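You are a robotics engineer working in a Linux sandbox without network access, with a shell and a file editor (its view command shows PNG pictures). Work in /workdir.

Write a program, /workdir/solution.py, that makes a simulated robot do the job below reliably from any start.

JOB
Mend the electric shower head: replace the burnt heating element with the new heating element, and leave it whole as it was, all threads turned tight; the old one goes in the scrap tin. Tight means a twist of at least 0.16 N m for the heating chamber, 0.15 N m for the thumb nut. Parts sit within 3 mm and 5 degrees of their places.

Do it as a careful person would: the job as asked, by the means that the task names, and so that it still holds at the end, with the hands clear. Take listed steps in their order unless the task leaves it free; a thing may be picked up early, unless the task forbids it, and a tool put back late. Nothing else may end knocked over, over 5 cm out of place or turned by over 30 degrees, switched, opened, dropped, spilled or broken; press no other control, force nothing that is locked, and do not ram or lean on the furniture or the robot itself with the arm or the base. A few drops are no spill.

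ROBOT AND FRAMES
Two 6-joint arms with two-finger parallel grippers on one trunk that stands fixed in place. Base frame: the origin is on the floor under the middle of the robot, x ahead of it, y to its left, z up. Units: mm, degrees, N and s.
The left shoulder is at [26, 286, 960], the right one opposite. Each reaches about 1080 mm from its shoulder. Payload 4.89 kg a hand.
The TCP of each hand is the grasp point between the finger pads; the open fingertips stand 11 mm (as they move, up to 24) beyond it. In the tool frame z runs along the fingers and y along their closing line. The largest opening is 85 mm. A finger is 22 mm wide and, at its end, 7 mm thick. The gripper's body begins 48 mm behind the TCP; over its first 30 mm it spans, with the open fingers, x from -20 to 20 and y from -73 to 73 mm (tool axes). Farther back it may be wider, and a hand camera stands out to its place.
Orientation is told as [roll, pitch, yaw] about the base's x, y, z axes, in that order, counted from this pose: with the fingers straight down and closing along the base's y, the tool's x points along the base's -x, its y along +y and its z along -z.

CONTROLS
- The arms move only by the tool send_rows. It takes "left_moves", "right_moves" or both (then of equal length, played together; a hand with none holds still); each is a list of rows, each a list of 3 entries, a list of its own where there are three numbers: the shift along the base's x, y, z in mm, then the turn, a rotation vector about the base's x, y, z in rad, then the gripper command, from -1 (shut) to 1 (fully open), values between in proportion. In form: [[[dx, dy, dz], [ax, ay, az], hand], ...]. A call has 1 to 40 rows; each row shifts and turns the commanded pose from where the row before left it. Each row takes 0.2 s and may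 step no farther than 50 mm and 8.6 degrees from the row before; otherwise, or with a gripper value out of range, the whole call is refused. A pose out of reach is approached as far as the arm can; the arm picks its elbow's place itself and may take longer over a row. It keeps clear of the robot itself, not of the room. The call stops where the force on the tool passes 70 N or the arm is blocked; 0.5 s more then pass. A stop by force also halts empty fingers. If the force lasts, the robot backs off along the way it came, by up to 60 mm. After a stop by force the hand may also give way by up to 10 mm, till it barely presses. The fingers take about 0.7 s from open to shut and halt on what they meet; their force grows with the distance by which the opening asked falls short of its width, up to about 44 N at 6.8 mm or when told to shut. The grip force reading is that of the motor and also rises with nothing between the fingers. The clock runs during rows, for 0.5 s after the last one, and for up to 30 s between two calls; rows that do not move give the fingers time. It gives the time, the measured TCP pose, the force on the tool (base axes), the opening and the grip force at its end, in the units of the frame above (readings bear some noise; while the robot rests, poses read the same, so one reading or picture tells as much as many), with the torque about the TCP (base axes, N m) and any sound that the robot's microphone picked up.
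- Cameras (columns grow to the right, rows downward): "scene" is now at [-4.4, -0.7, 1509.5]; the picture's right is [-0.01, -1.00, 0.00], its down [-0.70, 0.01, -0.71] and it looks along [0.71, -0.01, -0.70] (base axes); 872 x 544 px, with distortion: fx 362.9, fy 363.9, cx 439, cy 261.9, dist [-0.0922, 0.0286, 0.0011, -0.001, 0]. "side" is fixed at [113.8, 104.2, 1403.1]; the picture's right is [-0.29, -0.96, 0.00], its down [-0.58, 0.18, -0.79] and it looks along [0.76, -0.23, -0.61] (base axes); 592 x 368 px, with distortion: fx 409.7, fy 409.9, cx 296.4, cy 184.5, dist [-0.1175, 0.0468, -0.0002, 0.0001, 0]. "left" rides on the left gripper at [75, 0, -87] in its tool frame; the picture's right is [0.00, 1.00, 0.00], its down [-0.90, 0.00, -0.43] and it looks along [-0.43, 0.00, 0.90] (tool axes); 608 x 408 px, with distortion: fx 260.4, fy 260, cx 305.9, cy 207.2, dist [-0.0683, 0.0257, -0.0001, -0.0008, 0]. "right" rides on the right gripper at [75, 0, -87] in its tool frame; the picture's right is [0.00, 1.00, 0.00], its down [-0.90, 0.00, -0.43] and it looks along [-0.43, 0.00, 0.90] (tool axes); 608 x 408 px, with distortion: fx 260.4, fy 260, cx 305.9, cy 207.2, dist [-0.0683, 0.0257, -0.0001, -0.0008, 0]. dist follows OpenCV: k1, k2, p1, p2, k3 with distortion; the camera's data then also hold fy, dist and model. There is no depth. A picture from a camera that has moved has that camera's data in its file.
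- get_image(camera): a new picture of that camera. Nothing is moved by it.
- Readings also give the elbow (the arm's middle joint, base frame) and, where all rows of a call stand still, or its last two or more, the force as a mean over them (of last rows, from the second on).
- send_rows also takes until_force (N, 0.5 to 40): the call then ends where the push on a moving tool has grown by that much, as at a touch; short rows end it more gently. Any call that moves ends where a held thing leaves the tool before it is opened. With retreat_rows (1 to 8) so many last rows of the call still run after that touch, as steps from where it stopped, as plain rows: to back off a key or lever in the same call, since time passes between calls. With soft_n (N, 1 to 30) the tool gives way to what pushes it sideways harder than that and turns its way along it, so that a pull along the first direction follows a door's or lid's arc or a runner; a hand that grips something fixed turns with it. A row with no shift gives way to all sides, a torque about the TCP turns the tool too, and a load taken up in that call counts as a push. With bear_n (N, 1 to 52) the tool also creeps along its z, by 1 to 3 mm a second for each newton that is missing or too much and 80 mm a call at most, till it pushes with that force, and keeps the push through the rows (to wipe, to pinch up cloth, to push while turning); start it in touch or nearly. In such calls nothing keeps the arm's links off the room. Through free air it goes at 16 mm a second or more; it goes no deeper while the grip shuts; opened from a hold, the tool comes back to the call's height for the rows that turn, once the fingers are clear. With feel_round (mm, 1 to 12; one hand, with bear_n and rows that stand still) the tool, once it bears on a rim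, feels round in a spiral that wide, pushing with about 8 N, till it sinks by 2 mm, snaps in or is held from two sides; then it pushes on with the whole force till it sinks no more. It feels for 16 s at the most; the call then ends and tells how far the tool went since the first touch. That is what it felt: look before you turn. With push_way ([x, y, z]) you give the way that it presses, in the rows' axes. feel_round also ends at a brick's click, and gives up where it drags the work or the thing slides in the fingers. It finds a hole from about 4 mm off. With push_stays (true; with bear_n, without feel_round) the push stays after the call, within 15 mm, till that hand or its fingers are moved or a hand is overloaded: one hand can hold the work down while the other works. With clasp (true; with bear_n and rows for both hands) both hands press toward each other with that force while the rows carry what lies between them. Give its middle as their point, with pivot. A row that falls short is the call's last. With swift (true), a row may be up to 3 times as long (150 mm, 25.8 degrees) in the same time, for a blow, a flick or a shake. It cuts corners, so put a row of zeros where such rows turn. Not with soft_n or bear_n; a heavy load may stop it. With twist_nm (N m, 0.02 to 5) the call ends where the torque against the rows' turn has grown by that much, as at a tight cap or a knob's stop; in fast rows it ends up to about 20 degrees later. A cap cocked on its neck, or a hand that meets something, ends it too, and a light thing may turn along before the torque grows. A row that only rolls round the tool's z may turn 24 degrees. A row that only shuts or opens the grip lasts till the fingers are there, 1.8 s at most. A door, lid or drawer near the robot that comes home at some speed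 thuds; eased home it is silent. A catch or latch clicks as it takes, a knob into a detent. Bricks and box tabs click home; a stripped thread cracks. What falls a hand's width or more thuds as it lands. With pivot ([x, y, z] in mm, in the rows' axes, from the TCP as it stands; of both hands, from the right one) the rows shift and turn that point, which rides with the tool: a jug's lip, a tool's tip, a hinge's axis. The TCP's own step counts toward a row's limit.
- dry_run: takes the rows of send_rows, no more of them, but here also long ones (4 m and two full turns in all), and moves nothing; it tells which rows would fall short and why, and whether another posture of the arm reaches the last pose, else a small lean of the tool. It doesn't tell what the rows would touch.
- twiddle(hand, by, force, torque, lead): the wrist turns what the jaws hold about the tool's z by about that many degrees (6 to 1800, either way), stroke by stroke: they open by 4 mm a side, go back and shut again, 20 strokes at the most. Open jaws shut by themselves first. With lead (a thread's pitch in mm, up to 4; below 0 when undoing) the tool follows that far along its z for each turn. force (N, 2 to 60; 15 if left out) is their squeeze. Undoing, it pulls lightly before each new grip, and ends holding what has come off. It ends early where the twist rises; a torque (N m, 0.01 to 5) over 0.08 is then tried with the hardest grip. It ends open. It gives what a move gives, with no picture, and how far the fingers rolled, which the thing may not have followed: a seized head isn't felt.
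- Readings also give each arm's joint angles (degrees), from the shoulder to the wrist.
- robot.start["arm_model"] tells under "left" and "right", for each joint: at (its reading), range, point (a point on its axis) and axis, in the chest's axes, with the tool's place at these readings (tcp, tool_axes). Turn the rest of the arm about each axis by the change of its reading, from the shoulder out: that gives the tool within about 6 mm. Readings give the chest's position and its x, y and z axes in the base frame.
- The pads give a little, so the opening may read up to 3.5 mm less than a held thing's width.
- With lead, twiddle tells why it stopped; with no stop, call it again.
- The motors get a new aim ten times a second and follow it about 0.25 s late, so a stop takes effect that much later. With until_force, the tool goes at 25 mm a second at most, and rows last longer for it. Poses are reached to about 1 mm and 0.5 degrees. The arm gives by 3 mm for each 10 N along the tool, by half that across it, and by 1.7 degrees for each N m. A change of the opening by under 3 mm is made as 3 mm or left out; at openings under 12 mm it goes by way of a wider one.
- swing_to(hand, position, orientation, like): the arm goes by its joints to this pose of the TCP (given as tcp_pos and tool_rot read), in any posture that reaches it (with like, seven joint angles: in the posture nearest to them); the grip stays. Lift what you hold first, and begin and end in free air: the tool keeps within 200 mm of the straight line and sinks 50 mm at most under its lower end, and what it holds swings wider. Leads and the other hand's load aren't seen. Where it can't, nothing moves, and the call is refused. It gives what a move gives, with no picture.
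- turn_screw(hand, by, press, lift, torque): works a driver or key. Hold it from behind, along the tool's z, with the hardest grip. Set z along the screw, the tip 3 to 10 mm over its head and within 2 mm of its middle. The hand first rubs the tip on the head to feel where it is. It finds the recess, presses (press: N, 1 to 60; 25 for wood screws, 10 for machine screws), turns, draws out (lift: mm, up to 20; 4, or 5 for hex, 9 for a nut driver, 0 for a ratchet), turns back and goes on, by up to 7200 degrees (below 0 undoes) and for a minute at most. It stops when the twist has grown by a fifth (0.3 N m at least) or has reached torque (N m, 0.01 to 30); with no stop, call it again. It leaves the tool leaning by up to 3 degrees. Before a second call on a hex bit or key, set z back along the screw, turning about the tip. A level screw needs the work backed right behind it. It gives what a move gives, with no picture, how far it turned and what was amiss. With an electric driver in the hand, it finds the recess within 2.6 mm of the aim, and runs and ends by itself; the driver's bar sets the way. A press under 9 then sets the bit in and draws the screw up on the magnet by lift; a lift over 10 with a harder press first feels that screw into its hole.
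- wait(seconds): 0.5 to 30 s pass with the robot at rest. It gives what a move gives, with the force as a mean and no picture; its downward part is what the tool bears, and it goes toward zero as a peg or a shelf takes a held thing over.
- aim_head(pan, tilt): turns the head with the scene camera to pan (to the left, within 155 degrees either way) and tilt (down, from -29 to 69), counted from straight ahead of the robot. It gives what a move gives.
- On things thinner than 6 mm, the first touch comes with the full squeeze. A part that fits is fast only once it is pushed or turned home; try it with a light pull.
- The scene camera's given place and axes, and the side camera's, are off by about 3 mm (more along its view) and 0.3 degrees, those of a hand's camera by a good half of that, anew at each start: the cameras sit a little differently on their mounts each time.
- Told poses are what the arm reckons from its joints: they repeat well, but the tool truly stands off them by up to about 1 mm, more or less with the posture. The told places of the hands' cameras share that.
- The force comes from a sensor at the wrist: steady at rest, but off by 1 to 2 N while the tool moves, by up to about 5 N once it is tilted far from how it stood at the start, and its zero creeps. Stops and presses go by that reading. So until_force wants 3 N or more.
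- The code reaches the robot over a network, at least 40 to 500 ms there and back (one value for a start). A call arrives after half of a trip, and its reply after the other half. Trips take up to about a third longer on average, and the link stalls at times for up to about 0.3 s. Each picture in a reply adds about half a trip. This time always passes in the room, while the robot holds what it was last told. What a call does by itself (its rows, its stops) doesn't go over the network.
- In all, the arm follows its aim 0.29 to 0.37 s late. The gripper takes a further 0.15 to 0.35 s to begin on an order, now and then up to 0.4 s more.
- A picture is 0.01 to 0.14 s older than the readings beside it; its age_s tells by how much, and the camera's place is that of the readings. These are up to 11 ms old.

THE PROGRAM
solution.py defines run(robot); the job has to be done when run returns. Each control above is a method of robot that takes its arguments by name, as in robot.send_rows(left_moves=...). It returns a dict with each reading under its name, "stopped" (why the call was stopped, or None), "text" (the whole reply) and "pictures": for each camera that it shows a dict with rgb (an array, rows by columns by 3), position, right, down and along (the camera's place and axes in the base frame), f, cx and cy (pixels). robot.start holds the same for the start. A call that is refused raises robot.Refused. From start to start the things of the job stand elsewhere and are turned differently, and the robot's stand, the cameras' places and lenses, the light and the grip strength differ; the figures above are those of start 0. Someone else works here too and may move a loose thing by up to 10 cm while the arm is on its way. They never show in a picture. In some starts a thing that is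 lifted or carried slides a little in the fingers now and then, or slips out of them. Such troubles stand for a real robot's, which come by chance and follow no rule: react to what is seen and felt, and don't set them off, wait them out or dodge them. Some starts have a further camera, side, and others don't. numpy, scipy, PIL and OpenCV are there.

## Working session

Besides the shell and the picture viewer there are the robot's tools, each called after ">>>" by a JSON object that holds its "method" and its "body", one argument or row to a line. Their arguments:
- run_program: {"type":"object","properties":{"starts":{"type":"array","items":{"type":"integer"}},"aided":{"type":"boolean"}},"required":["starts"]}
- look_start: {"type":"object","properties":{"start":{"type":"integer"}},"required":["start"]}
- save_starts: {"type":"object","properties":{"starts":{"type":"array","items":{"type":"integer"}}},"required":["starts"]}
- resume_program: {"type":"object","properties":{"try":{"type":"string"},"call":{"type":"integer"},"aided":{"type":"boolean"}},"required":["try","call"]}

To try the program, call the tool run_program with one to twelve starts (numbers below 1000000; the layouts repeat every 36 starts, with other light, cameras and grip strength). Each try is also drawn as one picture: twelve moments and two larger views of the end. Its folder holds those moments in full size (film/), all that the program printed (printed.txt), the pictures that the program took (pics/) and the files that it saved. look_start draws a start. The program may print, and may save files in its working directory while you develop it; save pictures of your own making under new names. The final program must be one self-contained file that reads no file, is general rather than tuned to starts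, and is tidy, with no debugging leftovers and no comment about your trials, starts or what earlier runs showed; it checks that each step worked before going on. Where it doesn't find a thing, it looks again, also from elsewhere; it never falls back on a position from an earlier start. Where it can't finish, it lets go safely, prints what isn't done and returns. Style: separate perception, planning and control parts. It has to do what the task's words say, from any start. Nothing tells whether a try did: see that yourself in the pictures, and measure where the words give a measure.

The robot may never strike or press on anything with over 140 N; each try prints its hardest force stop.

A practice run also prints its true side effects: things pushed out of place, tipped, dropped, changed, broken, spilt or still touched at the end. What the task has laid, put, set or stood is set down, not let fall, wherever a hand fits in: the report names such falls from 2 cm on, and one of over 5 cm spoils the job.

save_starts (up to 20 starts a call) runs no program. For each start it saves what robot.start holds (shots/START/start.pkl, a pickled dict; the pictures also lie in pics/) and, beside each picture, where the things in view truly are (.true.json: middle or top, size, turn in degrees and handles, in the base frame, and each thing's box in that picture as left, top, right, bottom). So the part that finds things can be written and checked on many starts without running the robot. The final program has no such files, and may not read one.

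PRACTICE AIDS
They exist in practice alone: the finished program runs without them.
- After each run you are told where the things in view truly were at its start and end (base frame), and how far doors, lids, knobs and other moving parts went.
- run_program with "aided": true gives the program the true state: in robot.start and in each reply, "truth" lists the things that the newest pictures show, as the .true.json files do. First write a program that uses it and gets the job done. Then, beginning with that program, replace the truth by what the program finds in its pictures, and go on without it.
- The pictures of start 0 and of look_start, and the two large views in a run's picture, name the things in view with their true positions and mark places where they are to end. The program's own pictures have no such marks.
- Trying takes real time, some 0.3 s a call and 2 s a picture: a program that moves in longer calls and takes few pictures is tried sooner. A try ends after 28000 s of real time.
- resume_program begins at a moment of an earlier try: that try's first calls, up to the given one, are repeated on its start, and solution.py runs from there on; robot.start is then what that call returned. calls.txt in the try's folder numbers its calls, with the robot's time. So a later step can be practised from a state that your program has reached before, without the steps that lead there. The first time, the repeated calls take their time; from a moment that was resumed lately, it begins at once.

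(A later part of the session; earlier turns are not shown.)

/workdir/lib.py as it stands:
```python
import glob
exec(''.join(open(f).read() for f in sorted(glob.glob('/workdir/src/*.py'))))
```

View /workdir/v/a.png

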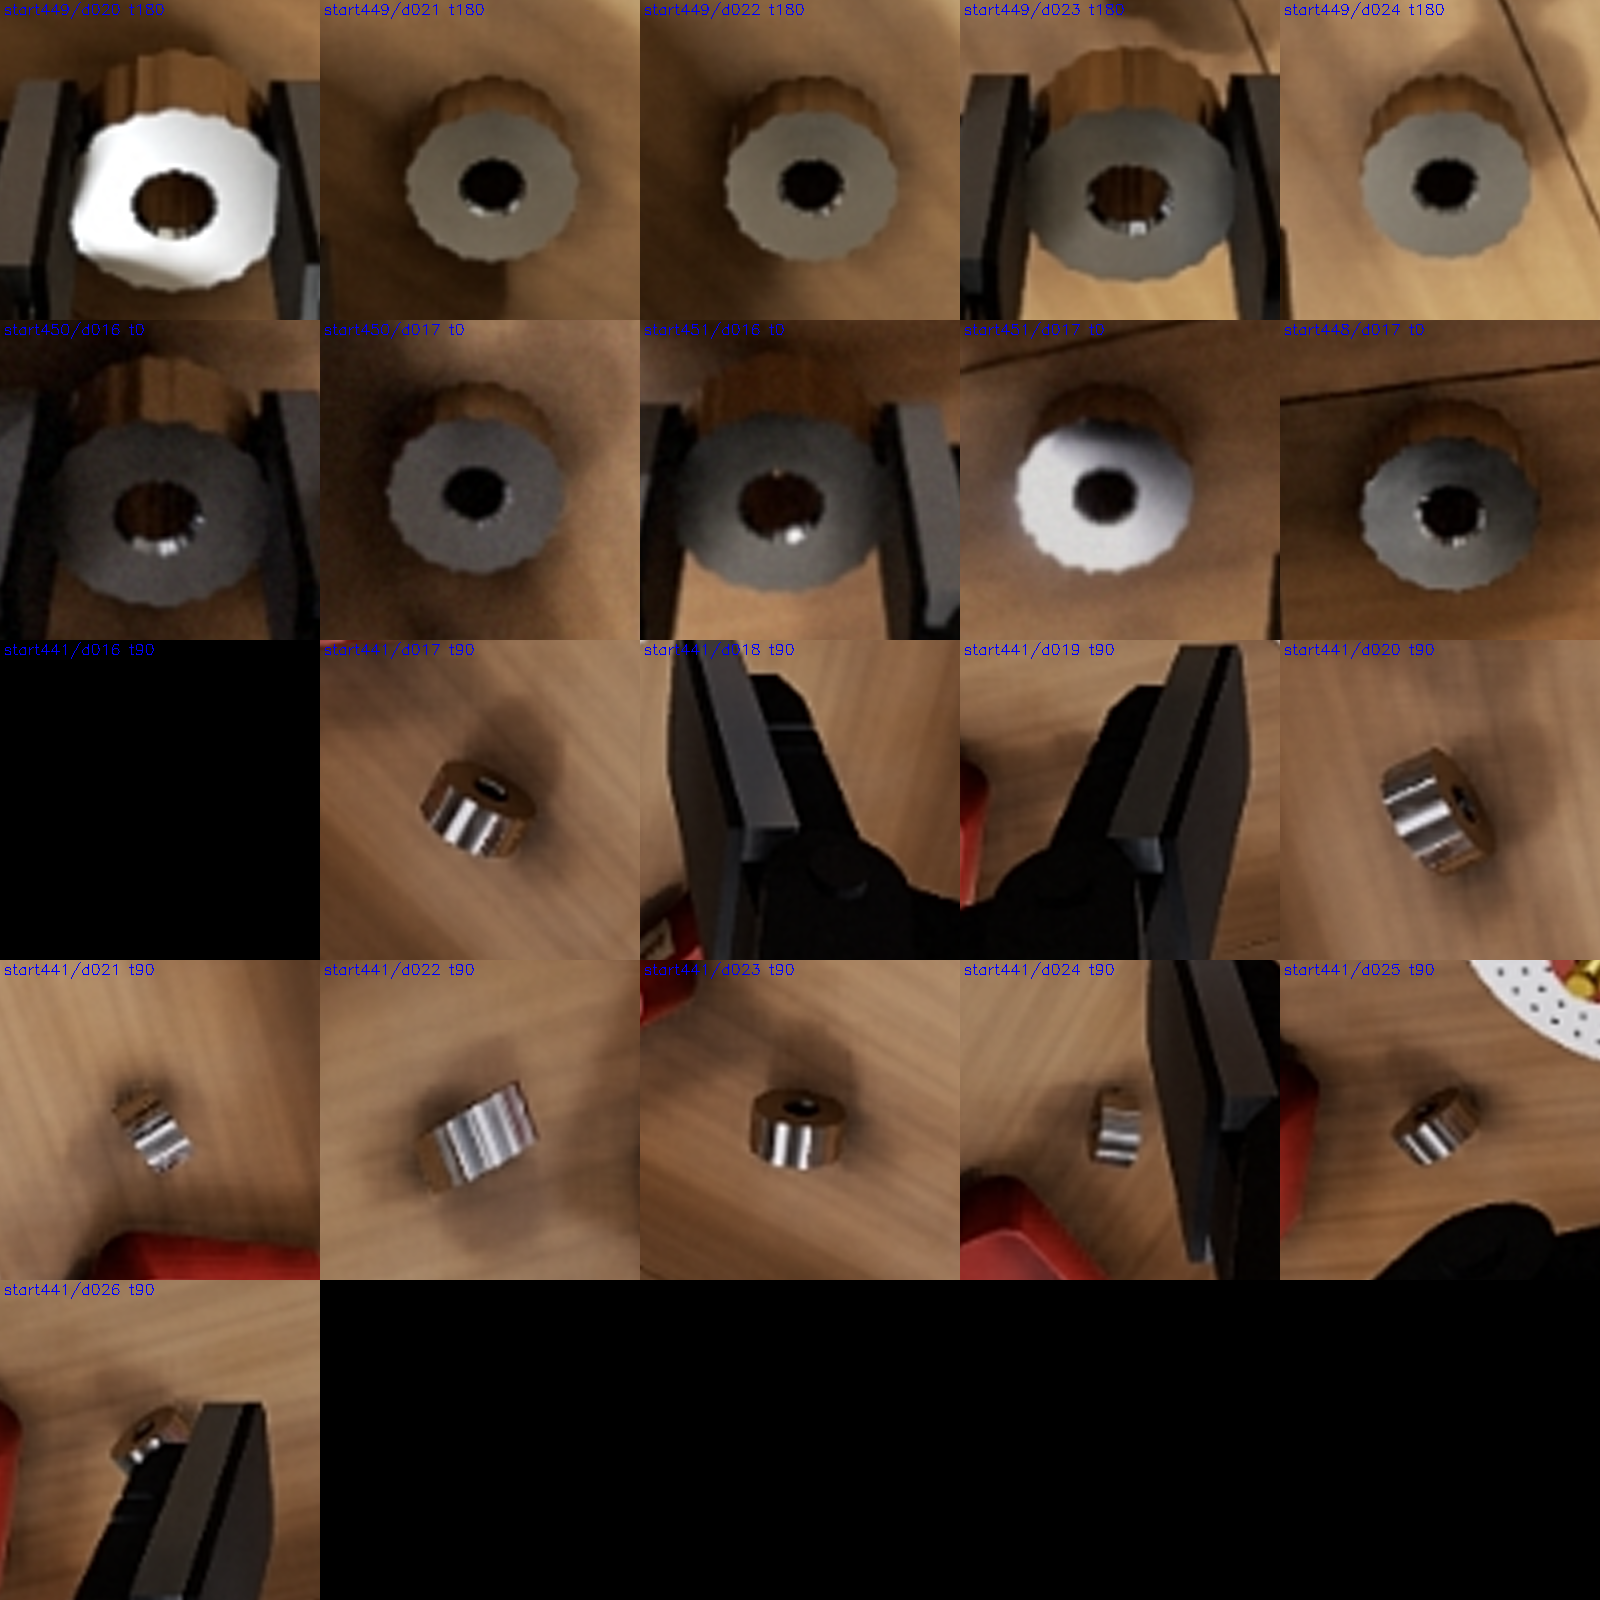

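```bash
cd /workdir; grep -n 'lying\|on_its_side\|LYING' src/*.py fuzz.py dev/*.py | cut -c1-170
```

```text
src/20_things.py:49:    def on_its_side(self):
src/20_things.py:77:    lying: bool = False
src/20_things.py:176:        return spot.pose.carrying(part.on_its_side) if spot.lying else spot.pose
src/20_things.py:210:            if not spot.lying:
src/33_shape.py:91:def on_its_side(part):
src/33_shape.py:93:    return Shape((Turned(((0, 0), *wall, (0, part.height)), part.on_its_side),), period=360)
src/33_shape.py:109:LYING_SHAPES = {part: on_its_side(part) for part in (CHAMBER, OLD, NEW)}
src/33_shape.py:116:def part_shape(part, lying):
src/33_shape.py:117:    return (LYING_SHAPES if lying else SHAPES)[part]
src/35_find.py:134:    for lying in [False] * part.stands + [True] * (part in LYING_SHAPES):
src/35_find.py:135:        shape = part_shape(part, lying)
src/35_find.py:138:                found.append((score, replace(spot, lying=lying)))
src/45_plan.py:98:        if spot.lying:
src/60_job.py:317:        """Have the left hand hold a part that was taken lying, so that the right one can take it from above."""
src/60_job.py:349:        if self.hover(BLOCK if spare else part_shape(part, spot.lying), spot, pose_over):
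fuzz.py:72:def seen(spot): return Spot(spot.xy+W.rng.normal(0,.5,2),spot.yaw+W.rng.normal(0,.5),spot.lying)
fuzz.py:76:    for d in(SHAPES,LYING_SHAPES):
fuzz.py:132:            W.slip=None; right=self.right; self.rise(self.layout.tallest+HEADROOM+self.grasp.foot[2]); xy=free_place(right.pose.position[:2],max(part.radius,p
fuzz.py:135:                note('slip %s %s lying %s'%(part.name,xy.round(),W.laid[part].lying)); raise Setback('slipped')
dev/log.py:63:        return 'Spot(%.1f,%.1f,%.1f%s)'%(*x.xy,x.yaw,' lying'*x.lying)+(' true %s %s %s'%(best['name'],best.get('centre',best.get('top'))[:2],best.get('yaw'
```

```bash
cd /workdir; ls; wc -l src/*.py; cat mk.sh; ls runs | tail -30
```

```text
__pycache__
ba.py
ba2.py
cam.py
cl.sh
ctx.sh
dev
ds.py
dset.py
fuzz.py
fz.sh
lib.py
lib0.py
lib1.py
mk.sh
mont.py
pics
runs
shots
slides.py
sm.sh
solution.py
src
start0
t_a.py
t_b.py
t_c.py
t_col.py
t_crop.py
t_cs.py
t_d.py
t_e.py
t_f.py
t_fh.py
t_fh2.py
t_fh3.py
t_fp.py
t_fp2.py
t_fp3.py
t_fp4.py
t_g.py
t_h.py
t_held.py
t_held2.py
t_held3.py
t_ho.py
t_hold.py
t_hp.py
t_hp2.py
t_i.py
t_j.py
t_k.py
t_kin.py
t_lean.py
t_ly.py
t_ly2.py
t_map.py
t_mem.py
t_miss.py
t_mm.py
t_mm2.py
t_mv.py
t_nw.py
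t_or.py
t_over.py
t_plan.py
t_reach.py
t_rel.py
t_rp.py
t_seat.py
t_seat2.py
t_sl.py
t_so.py
t_sv.py
t_tp.py
t_v.py
t_v2.py
t_wd.py
v
   133 src/10_base.py
   221 src/20_things.py
   174 src/30_see.py
   136 src/33_shape.py
   209 src/35_find.py
    75 src/38_table.py
   113 src/40_kin.py
   231 src/45_plan.py
   191 src/50_control.py
   567 src/60_job.py
  2050 total
#!/bin/bash
# mk.sh [dev files...]
cd /workdir; cat src/*.py > solution.py; for f in "$@"; do cat dev/$f.py >> solution.py; done; python3 -m py_compile solution.py && wc -l solution.py
025_start316
025_start317
025_start318
025_start319
025_start320
025_start321
026_start398
026_start403
026_start410
026_start412
026_start416
026_start417
026_start421
026_start426
026_start427
026_start428
026_start429
026_start431
027_start440
027_start441
027_start442
027_start443
027_start444
027_start445
027_start446
027_start447
027_start448
027_start449
027_start450
027_start451
```

```bash
cd /workdir; cat src/10_base.py src/20_things.py
```

```text
"""Mend the electric shower head: swap its burnt heating element for the new one.

The left hand holds the shower head by its inlet pipe. The right hand unscrews the thumb nut, lays
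the loose parts out on the table, unscrews the heating chamber, swaps the elements and builds the
head up again. Units are mm, degrees, N and N m, in the robot's base frame.

Parts of this file: geometry, the things of the job, perception, planning, control, the job.
"""
from contextlib import suppress
from copy import copy
from dataclasses import dataclass, field, replace
from itertools import chain, product

import cv2
import numpy as np
from scipy import ndimage
from scipy.optimize import least_squares
from scipy.spatial.distance import cdist
from scipy.spatial.transform import Rotation

# ======================================================================================
# Geometry
# ======================================================================================

UP = np.array([0.0, 0.0, 1.0])
LEFTWARD = np.array([0.0, 1.0, 0.0])
FINGERS_DOWN = np.diag([-1.0, 1.0, -1.0])
FINGER_WIDTH = 22.0
WRIST_RANGE = 166.0     # how far the last joint is turned either way


def turn(axis, degrees):
    """Rotation matrix about an axis."""
    axis = np.asarray(axis, float)
    return Rotation.from_rotvec(axis / np.linalg.norm(axis) * np.radians(degrees)).as_matrix()


def tool_axes(yaw, pitch=0.0, roll=0.0):
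    """The tool's x, y and z axes (as columns) for an orientation as the robot tells it."""
    return Rotation.from_euler("xyz", [roll, pitch, yaw], degrees=True).as_matrix() @ FINGERS_DOWN


def heading(degrees):
    """Level unit vector (x, y)."""
    return np.array([np.cos(np.radians(degrees)), np.sin(np.radians(degrees))])


def bearing(vector):
    return float(np.degrees(np.arctan2(vector[1], vector[0])))


def wrap(degrees, period=360.0):
    return (degrees + period / 2) % period - period / 2


def at(xy, z):
    return np.array([xy[0], xy[1], z], float)


def distance(a, b):
    """Distance as seen from above."""
    return float(np.hypot(a[0] - b[0], a[1] - b[1]))


def ring(radius, z, count=24):
    angles = np.linspace(0, 2 * np.pi, count, endpoint=False)
    return np.stack([radius * np.cos(angles), radius * np.sin(angles), np.full(count, float(z))], 1)


def grid(centre, half_x, half_y, step):
    x, y = np.meshgrid(np.arange(-half_x, half_x + 1e-6, step), np.arange(-half_y, half_y + 1e-6, step), indexing="ij")
    return np.stack([x + centre[0], y + centre[1]], -1)


def finger_reach(opening):
    """How far the fingertips stand beyond the TCP: they swing forward as they shut."""
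    return float(np.sqrt(57.0 ** 2 - (opening / 2 - 5.4) ** 2) - 32.3)


@dataclass(frozen=True, eq=False)
class Pose:
    """Where the TCP is, and the tool's axes (as columns)."""
    position: np.ndarray
    axes: np.ndarray

    @classmethod
    def upright(cls, xy, z, yaw):
        return cls(at(xy, z), tool_axes(yaw))

    @property
    def yaw(self):
        return bearing(self.axes[:, 1]) - 90.0

    def point(self, local):
        return self.position + np.asarray(local, float) @ self.axes.T

    def local(self, point):
        return (point - self.position) @ self.axes

    def carrying(self, pose):
        """A pose that is given in this one's frame."""
        return Pose(self.point(pose.position), self.axes @ pose.axes)

    def shifted(self, shift):
        return Pose(self.position + shift, self.axes)

    def raised(self, height):
        return self.shifted(UP * height)

    def at_least(self, z):
        """Raised to a level, unless it is higher."""
        return self.raised(max(z - self.position[2], 0.0))

    def advanced(self, length):
        """Shifted along the fingers."""
        return self.shifted(self.axes[:, 2] * length)

    def turned(self, axis, degrees, pivot):
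        rotation = turn(axis, degrees)
        return Pose(pivot + rotation @ (self.position - pivot), rotation @ self.axes)


class Failure(Exception):
    """The job cannot be finished."""


class Setback(Exception):
    """Something was not as expected, and the step has to be tried afresh."""


class Blocked(Setback):
    """A hand did not get where it should."""


# ======================================================================================
# The things of the job
# ======================================================================================

TABLE_Z = 740.0
PIPE_HEIGHT, PIPE_RADIUS, PIPE_START, PIPE_END = 28.0, 10.5, 64.0, 106.0
PIPE_GRIP, PIPE_OPENING = 84.0, 40.0
BODY_RADIUS, BODY_HEIGHT = 50.0, 50.0
STUD_RADIUS, STUD_TOP = 4.0, 116.0
SOCKET_TOP, RING_TOP = 22.0, 26.0
FACE_ROOF, FACE_TOP = 32.0, 86.0    # depth of the spray face's hollow, and the height of its top when it is fitted
BLOCK_SIDE, BLOCK_BASE, BLOCK_STEP, BLOCK_TOP, ELEMENT_IN_BLOCK = 69.5, 8.0, 44.0, 20.0, 9.0
TIN_LENGTH, TIN_WIDTH, TIN_RIM, TIN_FLOOR = 120.0, 90.0, 32.0, 3.5
CLUTTER_HEIGHT = 90.0
LEAFLET_AREA, LEAFLET_HEIGHT, LEAFLET_SLOPE = 200.0 ** 2, 275.0, 2.0     # it leans away from its front edge


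@dataclass(frozen=True)
class Part:
    """A round part of the shower head. Heights are counted from its own foot."""
    name: str
    steps: tuple            # its outline, as (radius, from height, to height) of stacked cylinders
    seat: float             # height of its foot over the table when it is fitted
    width: float            # diameter where the fingers take it
    tips: float             # height of the fingertips when they hold it
    squeeze: float = 0.0    # opening asked of the fingers while they hold it
    pitch: float = 0.0      # of its thread
    thread: float = 0.0     # how far it rises before it leaves its thread
    pace: float = 0.0       # how far it is screwed on in one row
    least_twist: float = 0.0
    twist: float = 0.0      # what it is tightened to
    stands: bool = True     # on its own foot

    @property
    def radius(self):
        return max(step[0] for step in self.steps)

    @property
    def height(self):
        return max(step[2] for step in self.steps)

    @property
    def hang(self):
        """How far its foot is beyond the TCP when it is held."""
        return self.tips + finger_reach(self.width)

    @property
    def on_its_side(self):
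        """Its pose in the frame of a spot on which it lies."""
        radius, low, high = max(self.steps)
        return Pose(np.array([-(low + high) / 2, 0.0, radius]), turn(LEFTWARD, 90))

    @property
    def strokes(self):
        """How many strokes of the wrist are ample for its thread."""
        return int(self.thread / self.pitch * 180 / WRIST_RANGE) + 5


NUT = Part("thumb nut", ((12.8, 0, 14),), seat=106, width=25.3, tips=2.0,
           pitch=1.25, thread=8.0, pace=14.0, least_twist=0.15, twist=0.24)
SEAL = Part("seal ring", ((11.4, 0, 8),), seat=98, width=22.9, tips=2.0, squeeze=18.0)
FACE = Part("spray face", ((50, 0, 18), (47.5, 18, 36), (14.3, 36, 48)), seat=50, width=28.7, tips=38.5)
SIEVE = Part("sieve disc", ((32, 0, 3), (10.8, 3, 14)), seat=70, width=21.5, tips=5.5)
CHAMBER = Part("heating chamber", ((24, 0, 58), (STUD_RADIUS, 58, 104)), seat=12, width=47.5, tips=44.0,
               pitch=3.0, thread=6.0, pace=9.0, least_twist=0.16, twist=0.25)
OLD = Part("burnt heating element", ((7, 0, 9), (12.4, 9, 53)), seat=13, width=24.8, tips=38.0, stands=False)
NEW = replace(OLD, name="new heating element")
PARTS = (NUT, SEAL, FACE, SIEVE, CHAMBER, OLD, NEW)


@dataclass(eq=False)
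class Spot:
    """Where a thing is on the table, and how it is turned."""
    xy: np.ndarray
    yaw: float = 0.0
    lying: bool = False
    base: float = 0.0       # the height of what it has come to rest on, if that is not the table itself

    @property
    def pose(self):
        return Pose(at(self.xy, TABLE_Z + self.base), turn(UP, self.yaw))

    def point(self, along, across, height):
        return self.pose.point((along, across, height))

    def carries(self, pose, other):
        """What becomes of a pose that goes along with the thing to another spot."""
        return pose.turned(UP, other.yaw - self.yaw, self.pose.position).shifted(at(other.xy - self.xy, 0))

    def move_to(self, other):
        """Take another's place. Returns how far a point a hand's width from the middle has come by that, at most."""
        shift = distance(self.xy, other.xy) + abs(wrap(other.yaw - self.yaw))
        self.xy, self.yaw = other.xy, other.yaw
        return shift


@dataclass(eq=False)
class Grasp:
    """How a part sits in the fingers, with its foot at a point of the tool's frame."""
    part: Part
    foot: np.ndarray
    lean: float = 0.0       # how far the fingers point ahead of straight down while the part is upright
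    spin: float = 0.0       # the part's yaw less the tool's

    @classmethod
    def planned(cls, part, lean=0.0):
        """Upright fingers take a part in their middle, leaning ones nearer to their lower corner."""
        from_tips = (5.0 * np.sign(lean), 0.0, part.tips + FINGER_WIDTH / 2 * abs(np.sin(np.radians(lean))))
        return cls(part, UP * finger_reach(part.width) + turn(LEFTWARD, lean) @ from_tips, lean)

    def taken(self, tool, pose):
        """As it has come out for a part in a pose. The fingers centre it along their closing line only."""
        return replace(self, foot=tool.local(pose.position) * (1, 0, 1), spin=pose.yaw - tool.yaw)

    @property
    def in_hand(self):
        """The part's pose in the tool's frame."""
        return Pose(self.foot, turn(LEFTWARD, self.lean) @ FINGERS_DOWN)

    def pose(self, tool):
        """The part's own pose, for a pose of the tool."""
        return tool.carrying(self.in_hand)

    def around(self, pose, yaw):
        """The tool's pose, with some yaw, that holds the part in a pose."""
        axes = pose.axes @ turn(UP, bearing(at(heading(yaw + 90), 0) @ pose.axes) - 90) @ self.in_hand.axes.T
        return Pose(pose.position - axes @ self.foot, axes)

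    def upright(self, xy, height, yaw):
        """The tool's pose that stands the part upright with its foot so high over the table."""
        return self.around(Spot(xy).pose.raised(height), yaw)

    def balls(self):
        """Balls (x, y, z, radius in the tool's frame) that cover the part."""
        balls = []
        for radius, low, high in self.part.steps:
            size = min(radius, 8.0)
            for height in np.linspace(low + size, max(high - size, low + size), 1 + int((high - low) / 16)):
                balls += [(*centre, size + 1.0) for centre in self.in_hand.point(ring(radius - size, height, 1 + int(radius / 3)))]
        return np.array(balls)


@dataclass(eq=False)
class Layout:
    """All that is known of the table and the things on it. The head's yaw is the way its pipe points."""
    table: object = None
    head: Spot = None
    block: Spot = None
    tin: Spot = None
    fitted: list = field(default_factory=lambda: [OLD, CHAMBER, SIEVE, FACE, SEAL, NUT])
    laid: dict = field(default_factory=dict)
    in_block: list = field(default_factory=lambda: [NEW])
    in_tin: list = field(default_factory=list)

    @property
    def head_top(self):
        return max([BODY_HEIGHT] + [part.seat + part.height for part in self.fitted])

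    @property
    def tallest(self):
        """The height of the tallest thing that can be shifted on the table."""
        return max([self.head_top, ELEMENT_IN_BLOCK + NEW.height] + [part.height for part in self.laid])

    def has(self, part):
        """Whether it is known where a part rests."""
        return any(part in place for place in (self.fitted, self.laid, self.in_block, self.in_tin))

    def pose_of(self, part):
        """Of a part that is in the head, in the block or on the table."""
        if part in self.fitted:
            return self.head.pose.raised(part.seat)
        if part in self.in_block:
            return self.block.pose.raised(ELEMENT_IN_BLOCK)
        spot = self.laid[part]
        return spot.pose.carrying(part.on_its_side) if spot.lying else spot.pose

    def take(self, part):
        """Note that a part has been taken from where it rested."""
        self.laid.pop(part, None)
        for parts in (self.fitted, self.in_block):
            if part in parts:
                parts.remove(part)

    def map_clutter(self):
        self.table.sort_out([(self.head.xy, 125), (self.block.xy, 65), (self.tin.xy, 100)])

    def places(self, but=None):
        """Where the things stand that have been found."""
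        return [spot.xy for spot in (self.head, self.block, self.tin, *self.laid.values()) if spot and spot is not but]

    def obstacles(self, but=()):
        return np.concatenate([self.posts(but), self.table.clutter])

    def posts(self, but=()):
        """Upright cylinders (x, y, radius, top) that cover the things of the job, but for those named."""
        def stack(xy, foot, part):
            return [(*xy, radius, TABLE_Z + foot + high) for radius, _, high in part.steps if part not in but]

        def post(spot, along, across, radius, height):
            return (*spot.point(along, across, 0)[:2], radius, TABLE_Z + height)

        posts = []
        if "head" not in but:
            posts += [post(self.head, 0, 0, BODY_RADIUS, BODY_HEIGHT), post(self.head, -60, 0, 16, 36)]
            posts += [post(self.head, along, 0, 14, PIPE_HEIGHT + 13) for along in (56, 70, 84, 98) if "pipe" not in but]
            for part in self.fitted:
                posts += stack(self.head.xy, part.seat, part)
        for part, spot in self.laid.items():
            if not spot.lying:
                posts += stack(spot.xy, spot.base, part)
            elif part not in but:
                posts.append(post(spot, 0, 0, 0.75 * part.height, 2 * part.radius))
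        posts += [post(self.block, 0, 0, BLOCK_SIDE * 0.71, BLOCK_BASE), post(self.block, 0, 0, BLOCK_STEP * 0.71, BLOCK_TOP)]
        for part in self.in_block:
            posts += stack(self.block.xy, ELEMENT_IN_BLOCK, part)
        for side in (-0.5, 0.5):
            for share in np.linspace(-0.5, 0.5, 15):
                posts += [post(self.tin, share * TIN_LENGTH, side * TIN_WIDTH, 3, TIN_RIM),
                          post(self.tin, side * TIN_LENGTH, share * TIN_WIDTH, 3, TIN_RIM)]
        return np.array(posts)
```

```bash
cd /workdir; cat src/60_job.py
```

```text
# ======================================================================================
# The job
# ======================================================================================

class Bench:
    """The robot at its table: it gets the hands about, and keeps track of where the things are."""
    LEFT_REST = Pose.upright((450, 420), 1080, 0)
    OVERVIEW = 305.0    # height of the TCP over the table at which the hand passes over everything
    HOVER = 42.0        # height of the TCP over a thing that is looked at

    def __init__(self, robot):
        self.rig = Rig(robot)
        self.left, self.right = self.rig.arms["left"], self.rig.arms["right"]
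        self.layout = Layout(TableMap())
        self.planner = Planner(self.layout, self.rig.arms)
        self.grasp = None
        self.attempt = 0

    # ---- getting about ----

    def go(self, goal):
        """Take the right hand, with what it holds, through free air to a pose."""
        corners = self.planner.route(self.right, goal, self.grasp)
        if corners is None:
            raise Blocked("the right hand has no free way")
        self.right.move(corners, 32.0 if self.grasp else 45.0)

    def go_left(self, goal):
        """Take the left hand to a pose high over the table."""
        self.left.move(self.planner.route(self.left, goal, wanted=35.0) or [goal])

    def rise(self, height, step=15.0):
        """Take the right hand straight up to a height over the table."""
        self.right.move([self.right.aim.at_least(TABLE_Z + height)], step)

    def foot_height(self):
        """Of the held part, over the table."""
        return self.right.pose.point(self.grasp.foot)[2] - TABLE_Z

    def hold_head(self):
        """Take the head by its pipe, while the right hand's camera watches from above."""
        before, pose = copy(self.layout.head), self.near_pipe(self.planner.work_poses())
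        self.close_on_pipe(self.see_head(self.look()) and before.carries(pose, self.layout.head))

    def shift_head(self):
        """Slide the head to where both hands can work on it, with the right hand out of the way."""
        head, left = self.layout.head, self.left
        self.go(self.planner.lookout(self.layout.tin.xy, 0, self.grasp) or self.right.aim)
        pose = self.near_pipe([self.right.pose])
        spot = self.planner.work_spot(pose)
        self.close_on_pipe(pose)
        left.move([head.carries(left.aim, spot)], 4.0)
        head.move_to(spot)
        self.release_head()

    def near_pipe(self, right_poses):
        """Bring the open left hand near the pipe, and give the pose to take it in."""
        self.left.open(PIPE_OPENING)
        pose, corners = self.planner.way_to_pipe(right_poses)
        self.left.move(corners)
        return pose

    def close_on_pipe(self, pose):
        if not pose or self.left.feel(pose, 12.0) or not self.left.grip(2 * PIPE_RADIUS):
            self.release_head()
            self.seek_head()
            raise Setback("the shower head's pipe was not where it had been")

    def release_head(self):
        """Let go of the pipe, and take the left hand away. Its way is free while the right hand is over the head."""
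        left = self.left
        if left.held_width or left.opening < PIPE_OPENING:
            left.open(PIPE_OPENING)
        if left.pose.position[2] < TABLE_Z + STUD_TOP + HEADROOM:
            if not self.planner.can_leave(self.LEFT_REST):
                with suppress(Blocked):
                    self.go(self.planner.waiting_pose(self.grasp))
            left.move([stand_off(left.aim)], 15.0)
        self.go_left(self.LEFT_REST)

    # ---- looking ----

    def look(self):
        """A view from the right hand. It also tells how a held part sits in the fingers."""
        view = self.rig.look("right")
        if self.grasp:
            self.grasp = find_held(view, self.grasp) or self.grasp
            return view.past(self.grasp)
        return view

    def views_of(self, xy, sides):
        """Views of a place from above, from one side after another."""
        for side in sides:
            pose = self.planner.lookout(xy, side, self.grasp)
            if pose and self.planner.route(self.right, pose, self.grasp):
                self.go(pose)
                yield self.look()

    def seek(self, name, near, find):
        """Look for a thing round a place, and then all over the table; find(view, tiles) gives its spot or None."""
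        tiles = self.layout.table.tiles()
        elsewhere = sorted(self.layout.table.tiles(4 * TILE), key=lambda xy: distance(xy, near))
        for count, xy in enumerate([near, near] + elsewhere):
            if count == 1:
                self.release_head()
            for view in self.views_of(xy, ((0, 100, -100), (180, 50, -50), (0,))[min(count, 2)]):
                spot = find(view, tiles[np.linalg.norm(tiles - xy, axis=1) < (150 if count == 0 else 220)])
                if spot:
                    return spot
        raise Failure(f"the {name} is nowhere to be seen")

    def seek_thing(self, name, shape, spot):
        others = self.layout.places(but=spot)
        spot.move_to(self.seek(name, spot.xy, lambda view, tiles: find_within([view], shape, tiles, others)))

    def seek_head(self):
        head, fitted = self.layout.head, self.layout.fitted
        head.move_to(self.seek("shower head", head.xy, lambda view, tiles: find_head(view, tiles, fitted)))

    def seek_part(self, part, near):
        """Find a part that is somewhere on the table, or on the spray face. What one view shows, another has to bear out."""
        layout = self.layout

        def spot_in(view, tiles):
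            on_face = FACE in layout.fitted and distance(view.tool.position, layout.head.xy) < 200
            return find_part(view.between(layout.posts()), part, tiles) or on_face and find_on_face(view, part, layout.head)

        def find(view, tiles):
            first = spot_in(view, tiles)
            for other in self.views_of(first.xy, (-70, 70, 180, -30, 30)) if first else ():
                second = spot_in(other, [first.xy])
                if second and distance(first.xy, second.xy) < 10:
                    return second
            return None

        layout.take(part)
        layout.laid[part] = self.seek(part.name, near, find)

    def see_head(self, view):
        """Correct the head's place, and tell whether it is seen there."""
        seen = find_near(view, with_pipe(self.layout.fitted), self.layout.head)
        if seen:
            self.layout.head.move_to(seen)
        return bool(seen)

    def hover(self, shape, spot, pose_over):
        """Bring the right hand over a thing, correct its place, and tell whether it is seen there."""
        for _ in range(3):
            self.go(pose_over())
            seen = find_near(self.look(), shape, spot)
            if not seen or spot.move_to(seen) < 5.0:
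                return bool(seen)
        return False

    def survey(self):
        """Find the table and the things on it."""
        layout, table = self.layout, self.layout.table
        views = self.rig.first_views()
        table.add(views)
        head = find_within(views, head_shape(layout.fitted), table.tiles())
        middle = head.xy if head else table.tiles().mean(0)
        outward = self.planner.outward(middle)
        self.left.move([self.LEFT_REST])
        self.right.move([Pose.upright(middle - 130 * heading(outward), TABLE_Z + self.OVERVIEW, outward)])
        self.rig.face(middle)
        views += [self.rig.look("scene"), self.look()]
        table.add(views[-2:])
        layout.head = find_within(views, head_shape(layout.fitted), table.tiles()) or Spot(middle)
        layout.block = find_within(views, BLOCK, table.tiles(), layout.places()) or Spot(middle)
        layout.tin = find_within(views, TIN, table.tiles(), layout.places()) or Spot(middle)
        layout.map_clutter()
        self.seek_head()
        self.measure_head()
        self.seek_thing("spare element", BLOCK, layout.block)
        self.seek_thing("scrap tin", TIN, layout.tin)
        layout.map_clutter()

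    def measure_head(self):
        """Look at the head from all round, which also tells how the camera sits on the hand."""
        layout, head, views = self.layout, self.layout.head, []
        over, middle = self.planner.within_reach(head.xy, 225), self.planner.outward(head.xy) - 10
        for height, side in ((220, -45), (220, 135), (160, 45), (160, -135)):
            self.go(Pose.upright(over, TABLE_Z + height, middle + side))
            views.append(self.look())
        layout.table.add(views)
        views = [view for view in views if self.see_head(view)]
        if len(views) < 3:
            raise Setback("the shower head was not seen from all round")
        spot, self.rig.mount = calibrate(views, head, layout.fitted)
        head.move_to(spot)

    def see_in_tin(self):
        """Whether something lies in the scrap tin, as seen from where the hand is or else from other sides."""
        tin = self.layout.tin
        for view in chain([self.look()], self.views_of(tin.xy, (0, 60, -60))):
            seen = find_near(view, TIN, tin)
            if seen and lies_in_tin(view, seen):
                return True
        return False

    def see_seated(self, part):
        """How far over its seat in the head a part is, as seen from where the hand is or else from other sides; or None."""
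        head = self.layout.head
        rises = (find_seated(view, head, part) for view in chain([self.look()], self.views_of(head.xy, (70, -70))))
        return next((rise for rise in rises if rise is not None), None)

    def locate(self, part):
        """Find a part that has got away below the right hand."""
        layout, xy = self.layout, self.right.pose.position[:2]
        rise = self.see_seated(part) if distance(xy, layout.head.xy) < 30 else None
        if rise is not None and rise > part.thread - 4:
            layout.fitted.append(part)
        elif part is NEW and distance(xy, layout.block.xy) < 30 and find_near(self.look(), SPARE, layout.block):
            layout.in_block.append(part)
        elif part is OLD and distance(xy, layout.tin.xy) < 150 and self.see_in_tin():
            layout.in_tin.append(part)
        else:
            self.seek_part(part, xy)


class Repair(Bench):
    """Takes the shower head apart, swaps the element and builds the head up again."""
    TRIES = 6
    MEETING = Spot(np.array([660.0, -80.0])).pose.raised(280.0)     # where one hand passes a part to the other
    SPOTS_CLOSE_BY = sorted(grid((0, 0), 1.8, 1.8, 0.9).reshape(-1, 2), key=np.linalg.norm)[:21]

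    def run(self):
        outer = (NUT, SEAL, FACE, SIEVE, CHAMBER)
        steps = ([("take off", part, self.lay_aside) for part in outer]
                 + [("scrap", OLD, self.scrap), ("plug in", NEW, self.plug_in)]
                 + [("put back", part, self.put_on) for part in reversed(outer)])
        try:
            self.persist(self.survey)
            while steps:
                self.persist(self.bring, *steps[0][1:])
                steps.pop(0)
        except Exception as error:
            print(f"Stopped: {error}. Not done: " + ", ".join(f"{verb} the {part.name}" for verb, part, _ in steps) + ".")
        self.withdraw()

    def persist(self, step, *arguments):
        """Do a step, and after a setback do it afresh."""
        setback = None
        for self.attempt in range(self.TRIES):
            try:
                if setback:
                    self.get_clear(isinstance(setback, Blocked))
                return step(*arguments)
            except Setback as error:
                print(f"Setback: {error}.")
                setback = error
        raise Failure(setback)

    def get_clear(self, blocked):
        """Lift the right hand clear, with a part only if that is loose. If a way was blocked, clear the left hand away."""
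        right = self.right
        if self.grasp and (not right.held_width or self.grasp.part in self.layout.fitted):
            right.open(self.grasp.part.width + 16)
            self.grasp = None
        self.rise(self.layout.tallest + HEADROOM + (self.grasp.foot[2] if self.grasp else self.HOVER))
        if blocked:
            self.release_head()

    def withdraw(self):
        """Put down what is still held, and take both hands clear."""
        with suppress(Exception):
            self.get_clear(False)
            if self.grasp:
                self.lay_aside(self.grasp.part)
        with suppress(Exception):
            if self.right.held_width:
                self.right.feel(self.right.aim.raised(-self.foot_height() - 5), 4.0)
                self.let_go(self.layout.tallest)
        with suppress(Exception):
            self.release_head()
        with suppress(Exception):
            self.rise(220.0)

    def bring(self, part, deliver):
        """Take a part from wherever it is, and deliver it."""
        layout = self.layout
        if not self.grasp and not layout.has(part):
            self.locate(part)
        if part in layout.fitted:
            self.take_off(part)
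        elif part in layout.laid or part in layout.in_block:
            self.pick_up(part)
        if self.grasp and abs(self.grasp.lean) > 45:
            self.stand_up(part)
        while self.grasp and self.grasp.lean:
            self.lay_aside(part)
            self.pick_up(part)
        if self.grasp:
            deliver(part)

    # ---- taking and letting go ----

    def close_on(self, grasp, pose):
        """Go down round a part that is in some pose, and take it."""
        right, part = self.right, grasp.part
        if right.feel(grasp.around(pose, right.aim.yaw), 8.0):
            raise Setback(f"the fingers met something over the {part.name}")
        if not right.grip(part.width, part.squeeze):
            right.open(part.width + 16)
            raise Setback(f"the fingers missed the {part.name}")
        self.grasp = grasp.taken(right.pose, pose)

    def let_go(self, top):
        """Open the fingers, and rise over a height."""
        self.right.open(self.grasp.part.width + 16)
        self.grasp = None
        self.rise(top + self.HOVER, 20.0)

    def stand_up(self, part):
        """Have the left hand hold a part that was taken lying, so that the right one can take it from above."""
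        left, right, upright = self.left, self.right, Grasp.planned(part)
        beside = Pose(self.MEETING.point((0, 0, part.tips - 20)), tool_axes(-45, -105))
        yaw = 45 if self.grasp.lean > 0 else -135
        self.go(self.grasp.around(self.MEETING, yaw))
        left.open(part.width + 30)
        self.go_left(beside.advanced(-90))
        if left.feel(beside, 8.0) or not left.grip(part.width):
            raise Blocked(f"the left hand missed the {part.name}")
        right.open(part.width + 20)
        self.grasp = None
        right.move([right.aim.advanced(-60), upright.around(self.MEETING.raised(90), yaw)])
        self.close_on(upright, self.MEETING)
        left.open(part.width + 30)
        left.move([beside.advanced(-90)])
        self.go_left(self.LEFT_REST)

    # ---- at the table ----

    def over_part(self, part):
        """Bring the open right hand over a part, and give the grasp to take it in."""
        layout, spare, grasp = self.layout, part in self.layout.in_block, None
        spot = layout.block if spare else layout.laid[part]

        def pose_over():
            nonlocal grasp
            grasp, yaw, room = self.planner.way_to_take(part, spot, self.right.aim.yaw + 30 * self.attempt)
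            if self.left.held_width and (room < 12 or grasp.lean or not self.planner.can_lift(part, spot)):
                self.release_head()
                return pose_over()
            return grasp.around(layout.pose_of(part), yaw).raised(part.height + 10 + self.HOVER - part.hang)

        if self.hover(BLOCK if spare else part_shape(part, spot.lying), spot, pose_over):
            return grasp
        if spare:
            self.seek_thing(part.name, BLOCK, spot)
        else:
            self.seek_part(part, spot.xy)
        raise Setback(f"the {part.name} was not where it had been")

    def lay_aside(self, part):
        spot = self.planner.resting_place(self.grasp)
        self.go(self.grasp.upright(spot.xy, HEADROOM + 4, spot.yaw))
        self.look()
        if not self.right.feel(self.grasp.upright(spot.xy, -9, spot.yaw), 3.5, 2.5) or self.foot_height() > 12:
            raise Setback(f"the {part.name} did not meet the table")
        spot = self.layout.laid[part] = Spot(spot.xy, spot.yaw + self.grasp.spin)
        self.let_go(part.height + 10)
        if not find_near(self.look(), SHAPES[part], spot):
            self.seek_part(part, spot.xy)

    def pick_up(self, part):
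        """Take a part from the table or, the spare element, from its block."""
        layout, right = self.layout, self.right
        spare = part in layout.in_block
        right.open(part.width + 24)
        self.close_on(self.over_part(part), layout.pose_of(part))
        on_face = not spare and layout.laid[part].base
        layout.take(part)
        right.move([right.aim.raised(HEADROOM)], 6.0)
        if on_face:
            self.start_over(part, "may have leant on the spray face's hub")
        if spare:
            right.move([right.aim.raised(38)], 15.0)
            slot = find_near(self.look(), SLOT, layout.block) or layout.block
            self.grasp.spin = slot.yaw - right.pose.yaw

    def scrap(self, part):
        right, tin = self.right, self.layout.tin
        if not self.hover(TIN, tin, lambda: self.planner.tin_pose(self.grasp).raised(70 + 12 * self.attempt)):
            self.seek_thing("scrap tin", TIN, tin)
            raise Setback("the scrap tin was not where it had been")
        pose = self.planner.tin_pose(self.grasp)
        self.go(pose.raised(70))
        right.move([pose.raised(14)], 15.0)
        right.feel(pose.raised(-12), 3.5, 2.0)
        if not find_near(self.look(), TIN, tin):
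            raise Setback("the scrap tin was not under the hand")
        self.let_go(right.aim.position[2] - TABLE_Z + 40)
        if not self.see_in_tin():
            raise Setback(f"the {part.name} was not seen in the scrap tin")
        self.layout.in_tin.append(part)

    # ---- at the head ----

    def over_head(self, part, yaws=None, prefer=None):
        """Have the left hand hold the head, and bring the right one over it, turned so that it can go down to a part's seat."""
        layout, newly_held = self.layout, not self.left.held_width

        def pose_over(yaws, prefer):
            grasp = self.grasp or Grasp.planned(part)
            over = layout.head_top + (HEADROOM if self.grasp else self.HOVER - part.hang)
            yaw, _ = self.planner.best_yaw(lambda yaw: [grasp.upright(layout.head.xy, height, yaw) for height in (over, part.seat)],
                                           part.width + 18, but=PARTS, yaws=yaws, prefer=prefer)
            return grasp.upright(layout.head.xy, over, yaw)

        if newly_held:
            if not self.planner.can_work():
                self.shift_head()
            self.go(pose_over(layout.head.yaw + np.array([90.0, -90.0]), None))
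            self.hold_head()
        self.go(pose_over(yaws, prefer))
        view = self.look()
        if newly_held or FACE not in layout.fitted:     # the face has too much play to tell a small shift by
            self.see_head(view)

    def take_off(self, part):
        """Free a part from the head and lift it clear."""
        layout = self.layout
        self.right.open(part.width + 18)
        self.over_head(part)
        if part.pitch:
            self.unscrew(part)
        else:
            self.close_on(Grasp.planned(part), layout.pose_of(part))
        layout.take(part)
        self.right.nudge(12.0, 2.0, 0)
        self.rise(layout.head_top + HEADROOM + self.grasp.foot[2], 12.0)

    def regrip(self, part, rise, clockwise):
        """Open, turn the wrist as far as it goes one way, and take a part again that stands so high over its seat."""
        right = self.right
        right.open(part.width + 14)
        self.grasp = None
        right.roll(right.roll_room()[0 if clockwise else 1])
        right.tare()
        self.close_on(Grasp.planned(part), self.layout.head.pose.raised(part.seat + rise))

    def unscrew(self, part):
        right, rise = self.right, 0.0
        for stroke in range(part.strokes):
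            self.regrip(part, min(rise, part.thread), clockwise=True)
            if stroke == 0:
                right.roll(30.0, step=5.0)
            turn_by = right.roll_room()[1]
            right.roll(turn_by, part.pitch * turn_by / 360, 18.0)
            rise += part.pitch * turn_by / 360
            if rise > part.thread - 1.5 * part.pitch and not right.tug():
                return
        raise Setback(f"the {part.name} did not come off its thread")

    def lower_into_place(self, yaw, rim, has_gone_in):
        """Lower the held part past a rim till it rests, there and at spots close by, till has_gone_in(count of tries)."""
        right, part, head = self.right, self.grasp.part, self.layout.head
        right.tare()
        if right.feel(self.grasp.upright(head.xy, rim + 10, yaw), 6.0):
            raise Setback(f"the {part.name} met something over its place")
        for count, offset in enumerate(self.SPOTS_CLOSE_BY):
            right.move([self.grasp.upright(head.xy + offset, rim + 5, yaw)], 12.0)
            right.feel(self.grasp.upright(head.xy + offset, part.seat + part.thread - 9, yaw), 4.0, 2.5)
            if has_gone_in(count):
                return
            right.nudge(4.0, 4.0, 0)
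        self.start_over(part, "did not go into its place")

    def leave_fitted(self, part):
        """Let go of a part on the head, and see that it is down on its seat."""
        self.let_go(self.layout.head_top)
        rise = self.see_seated(part)
        if rise is None and not part.pitch:     # the twist of a screwed part has shown that it is there
            self.seek_part(part, self.layout.head.xy)
            raise Setback(f"the {part.name} did not stay on the head")
        if rise is not None and rise > 3.5:
            self.take_off(part)
            self.start_over(part, "was not down on its seat")

    def start_over(self, part, fault):
        """Set down and taken afresh, a part sits true in the fingers. An element cannot stand on its blade, and is kept."""
        if part.stands:
            self.get_clear(False)
            self.lay_aside(part)
        raise Setback(f"the {part.name} {fault}")

    def plug_in(self, part):
        """The element's blade goes into a slot that runs along the pipe."""
        right, head = self.right, self.layout.head
        self.over_head(part, head.yaw - self.grasp.spin + np.array([0.0, 180.0]))
        yaw = right.aim.yaw + wrap(head.yaw - self.grasp.spin - right.aim.yaw, 180)
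        self.lower_into_place(yaw, SOCKET_TOP, lambda count: self.foot_height() < SOCKET_TOP - 4
                              or self.wind_in(91 if self.attempt or count > 4 else 21))
        self.rig.heard = ""
        for _ in range(16):
            right.nudge(-1.5, still=3)
            if right.lift > (20.0 if "snap" in self.rig.heard else 32.0):
                break
        right.ease()
        if "snap" not in self.rig.heard and not right.tug():
            raise Setback(f"the {part.name} did not snap in")
        self.layout.fitted.append(part)
        self.leave_fitted(part)

    def wind_in(self, reach):
        """Turn the element to and fro on the socket's rim, with a light push, and tell whether its blade drops in."""
        right, start, turned = self.right, self.foot_height(), 0
        least, most = right.roll_room()
        least = int(np.clip(-reach, least, most - 2 * reach))
        for goal in (2, -2, *range(-7, least - 1, -7), *range(0, least + 2 * reach + 1, 7)):
            right.roll(goal - turned, step=0.5 if abs(goal) == 2 else 1.2 if abs(goal - turned) < 10 else 4.0, bear_n=5.0)
            turned = goal
            if self.foot_height() < start - 3.0 or abs(right.twist) > 0.2:
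                right.untwist()
                return True
        return False

    def put_on(self, part):
        layout, right = self.layout, self.right
        rim = {CHAMBER: RING_TOP, FACE: STUD_TOP - FACE_ROOF, NUT: STUD_TOP + 3}.get(part, STUD_TOP)
        if part.pitch:
            self.over_head(part, [self.planner.turned_back(layout.head.xy)])
            self.lower_into_place(right.aim.yaw, rim, lambda _: self.catch_thread(part))
        else:
            self.over_head(part, prefer=layout.head.yaw - self.grasp.spin)
            self.lower_into_place(right.aim.yaw, rim, lambda _: self.foot_height() < (rim + 2 * part.seat) / 3)
        layout.fitted.append(part)
        if part.pitch:
            self.screw_on(part)
        self.leave_fitted(part)

    def catch_thread(self, part):
        """Turn a part clockwise with a light push, and tell whether its thread has taken."""
        self.right.roll(self.right.roll_room()[0], step=part.pace, bear_n=4.0, twist_nm=0.11)
        return self.right.tug()

    def screw_on(self, part):
        right, rise = self.right, part.thread - part.pitch * WRIST_RANGE / 180
        for _ in range(part.strokes):
            self.regrip(part, max(rise, 0.0), clockwise=False)
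            turn_by = right.roll_room()[0]
            if right.roll(turn_by, part.pitch * turn_by / 360, part.pace, twist_nm=0.11) and self.tighten(part):
                return
            rise += part.pitch * turn_by / 360
        raise Setback(f"the {part.name} did not come tight")

    def tighten(self, part):
        """Turn on in small steps, and tell whether the twist has come well over what is asked for."""
        right, most = self.right, 0.0
        for count in range(60):
            if right.roll_room()[0] > -3:
                self.regrip(part, 0.0, clockwise=False)
            right.roll(-3.0, still=3)
            most = max(most, right.twist)
            slipping = right.twist < most - 0.07
            if most > part.twist or slipping and most > part.least_twist + 0.07:
                return True
            if count > 10 and most < 0.08:
                return False
        return most > part.least_twist + 0.03


def run(robot):
    Repair(robot).run()
```

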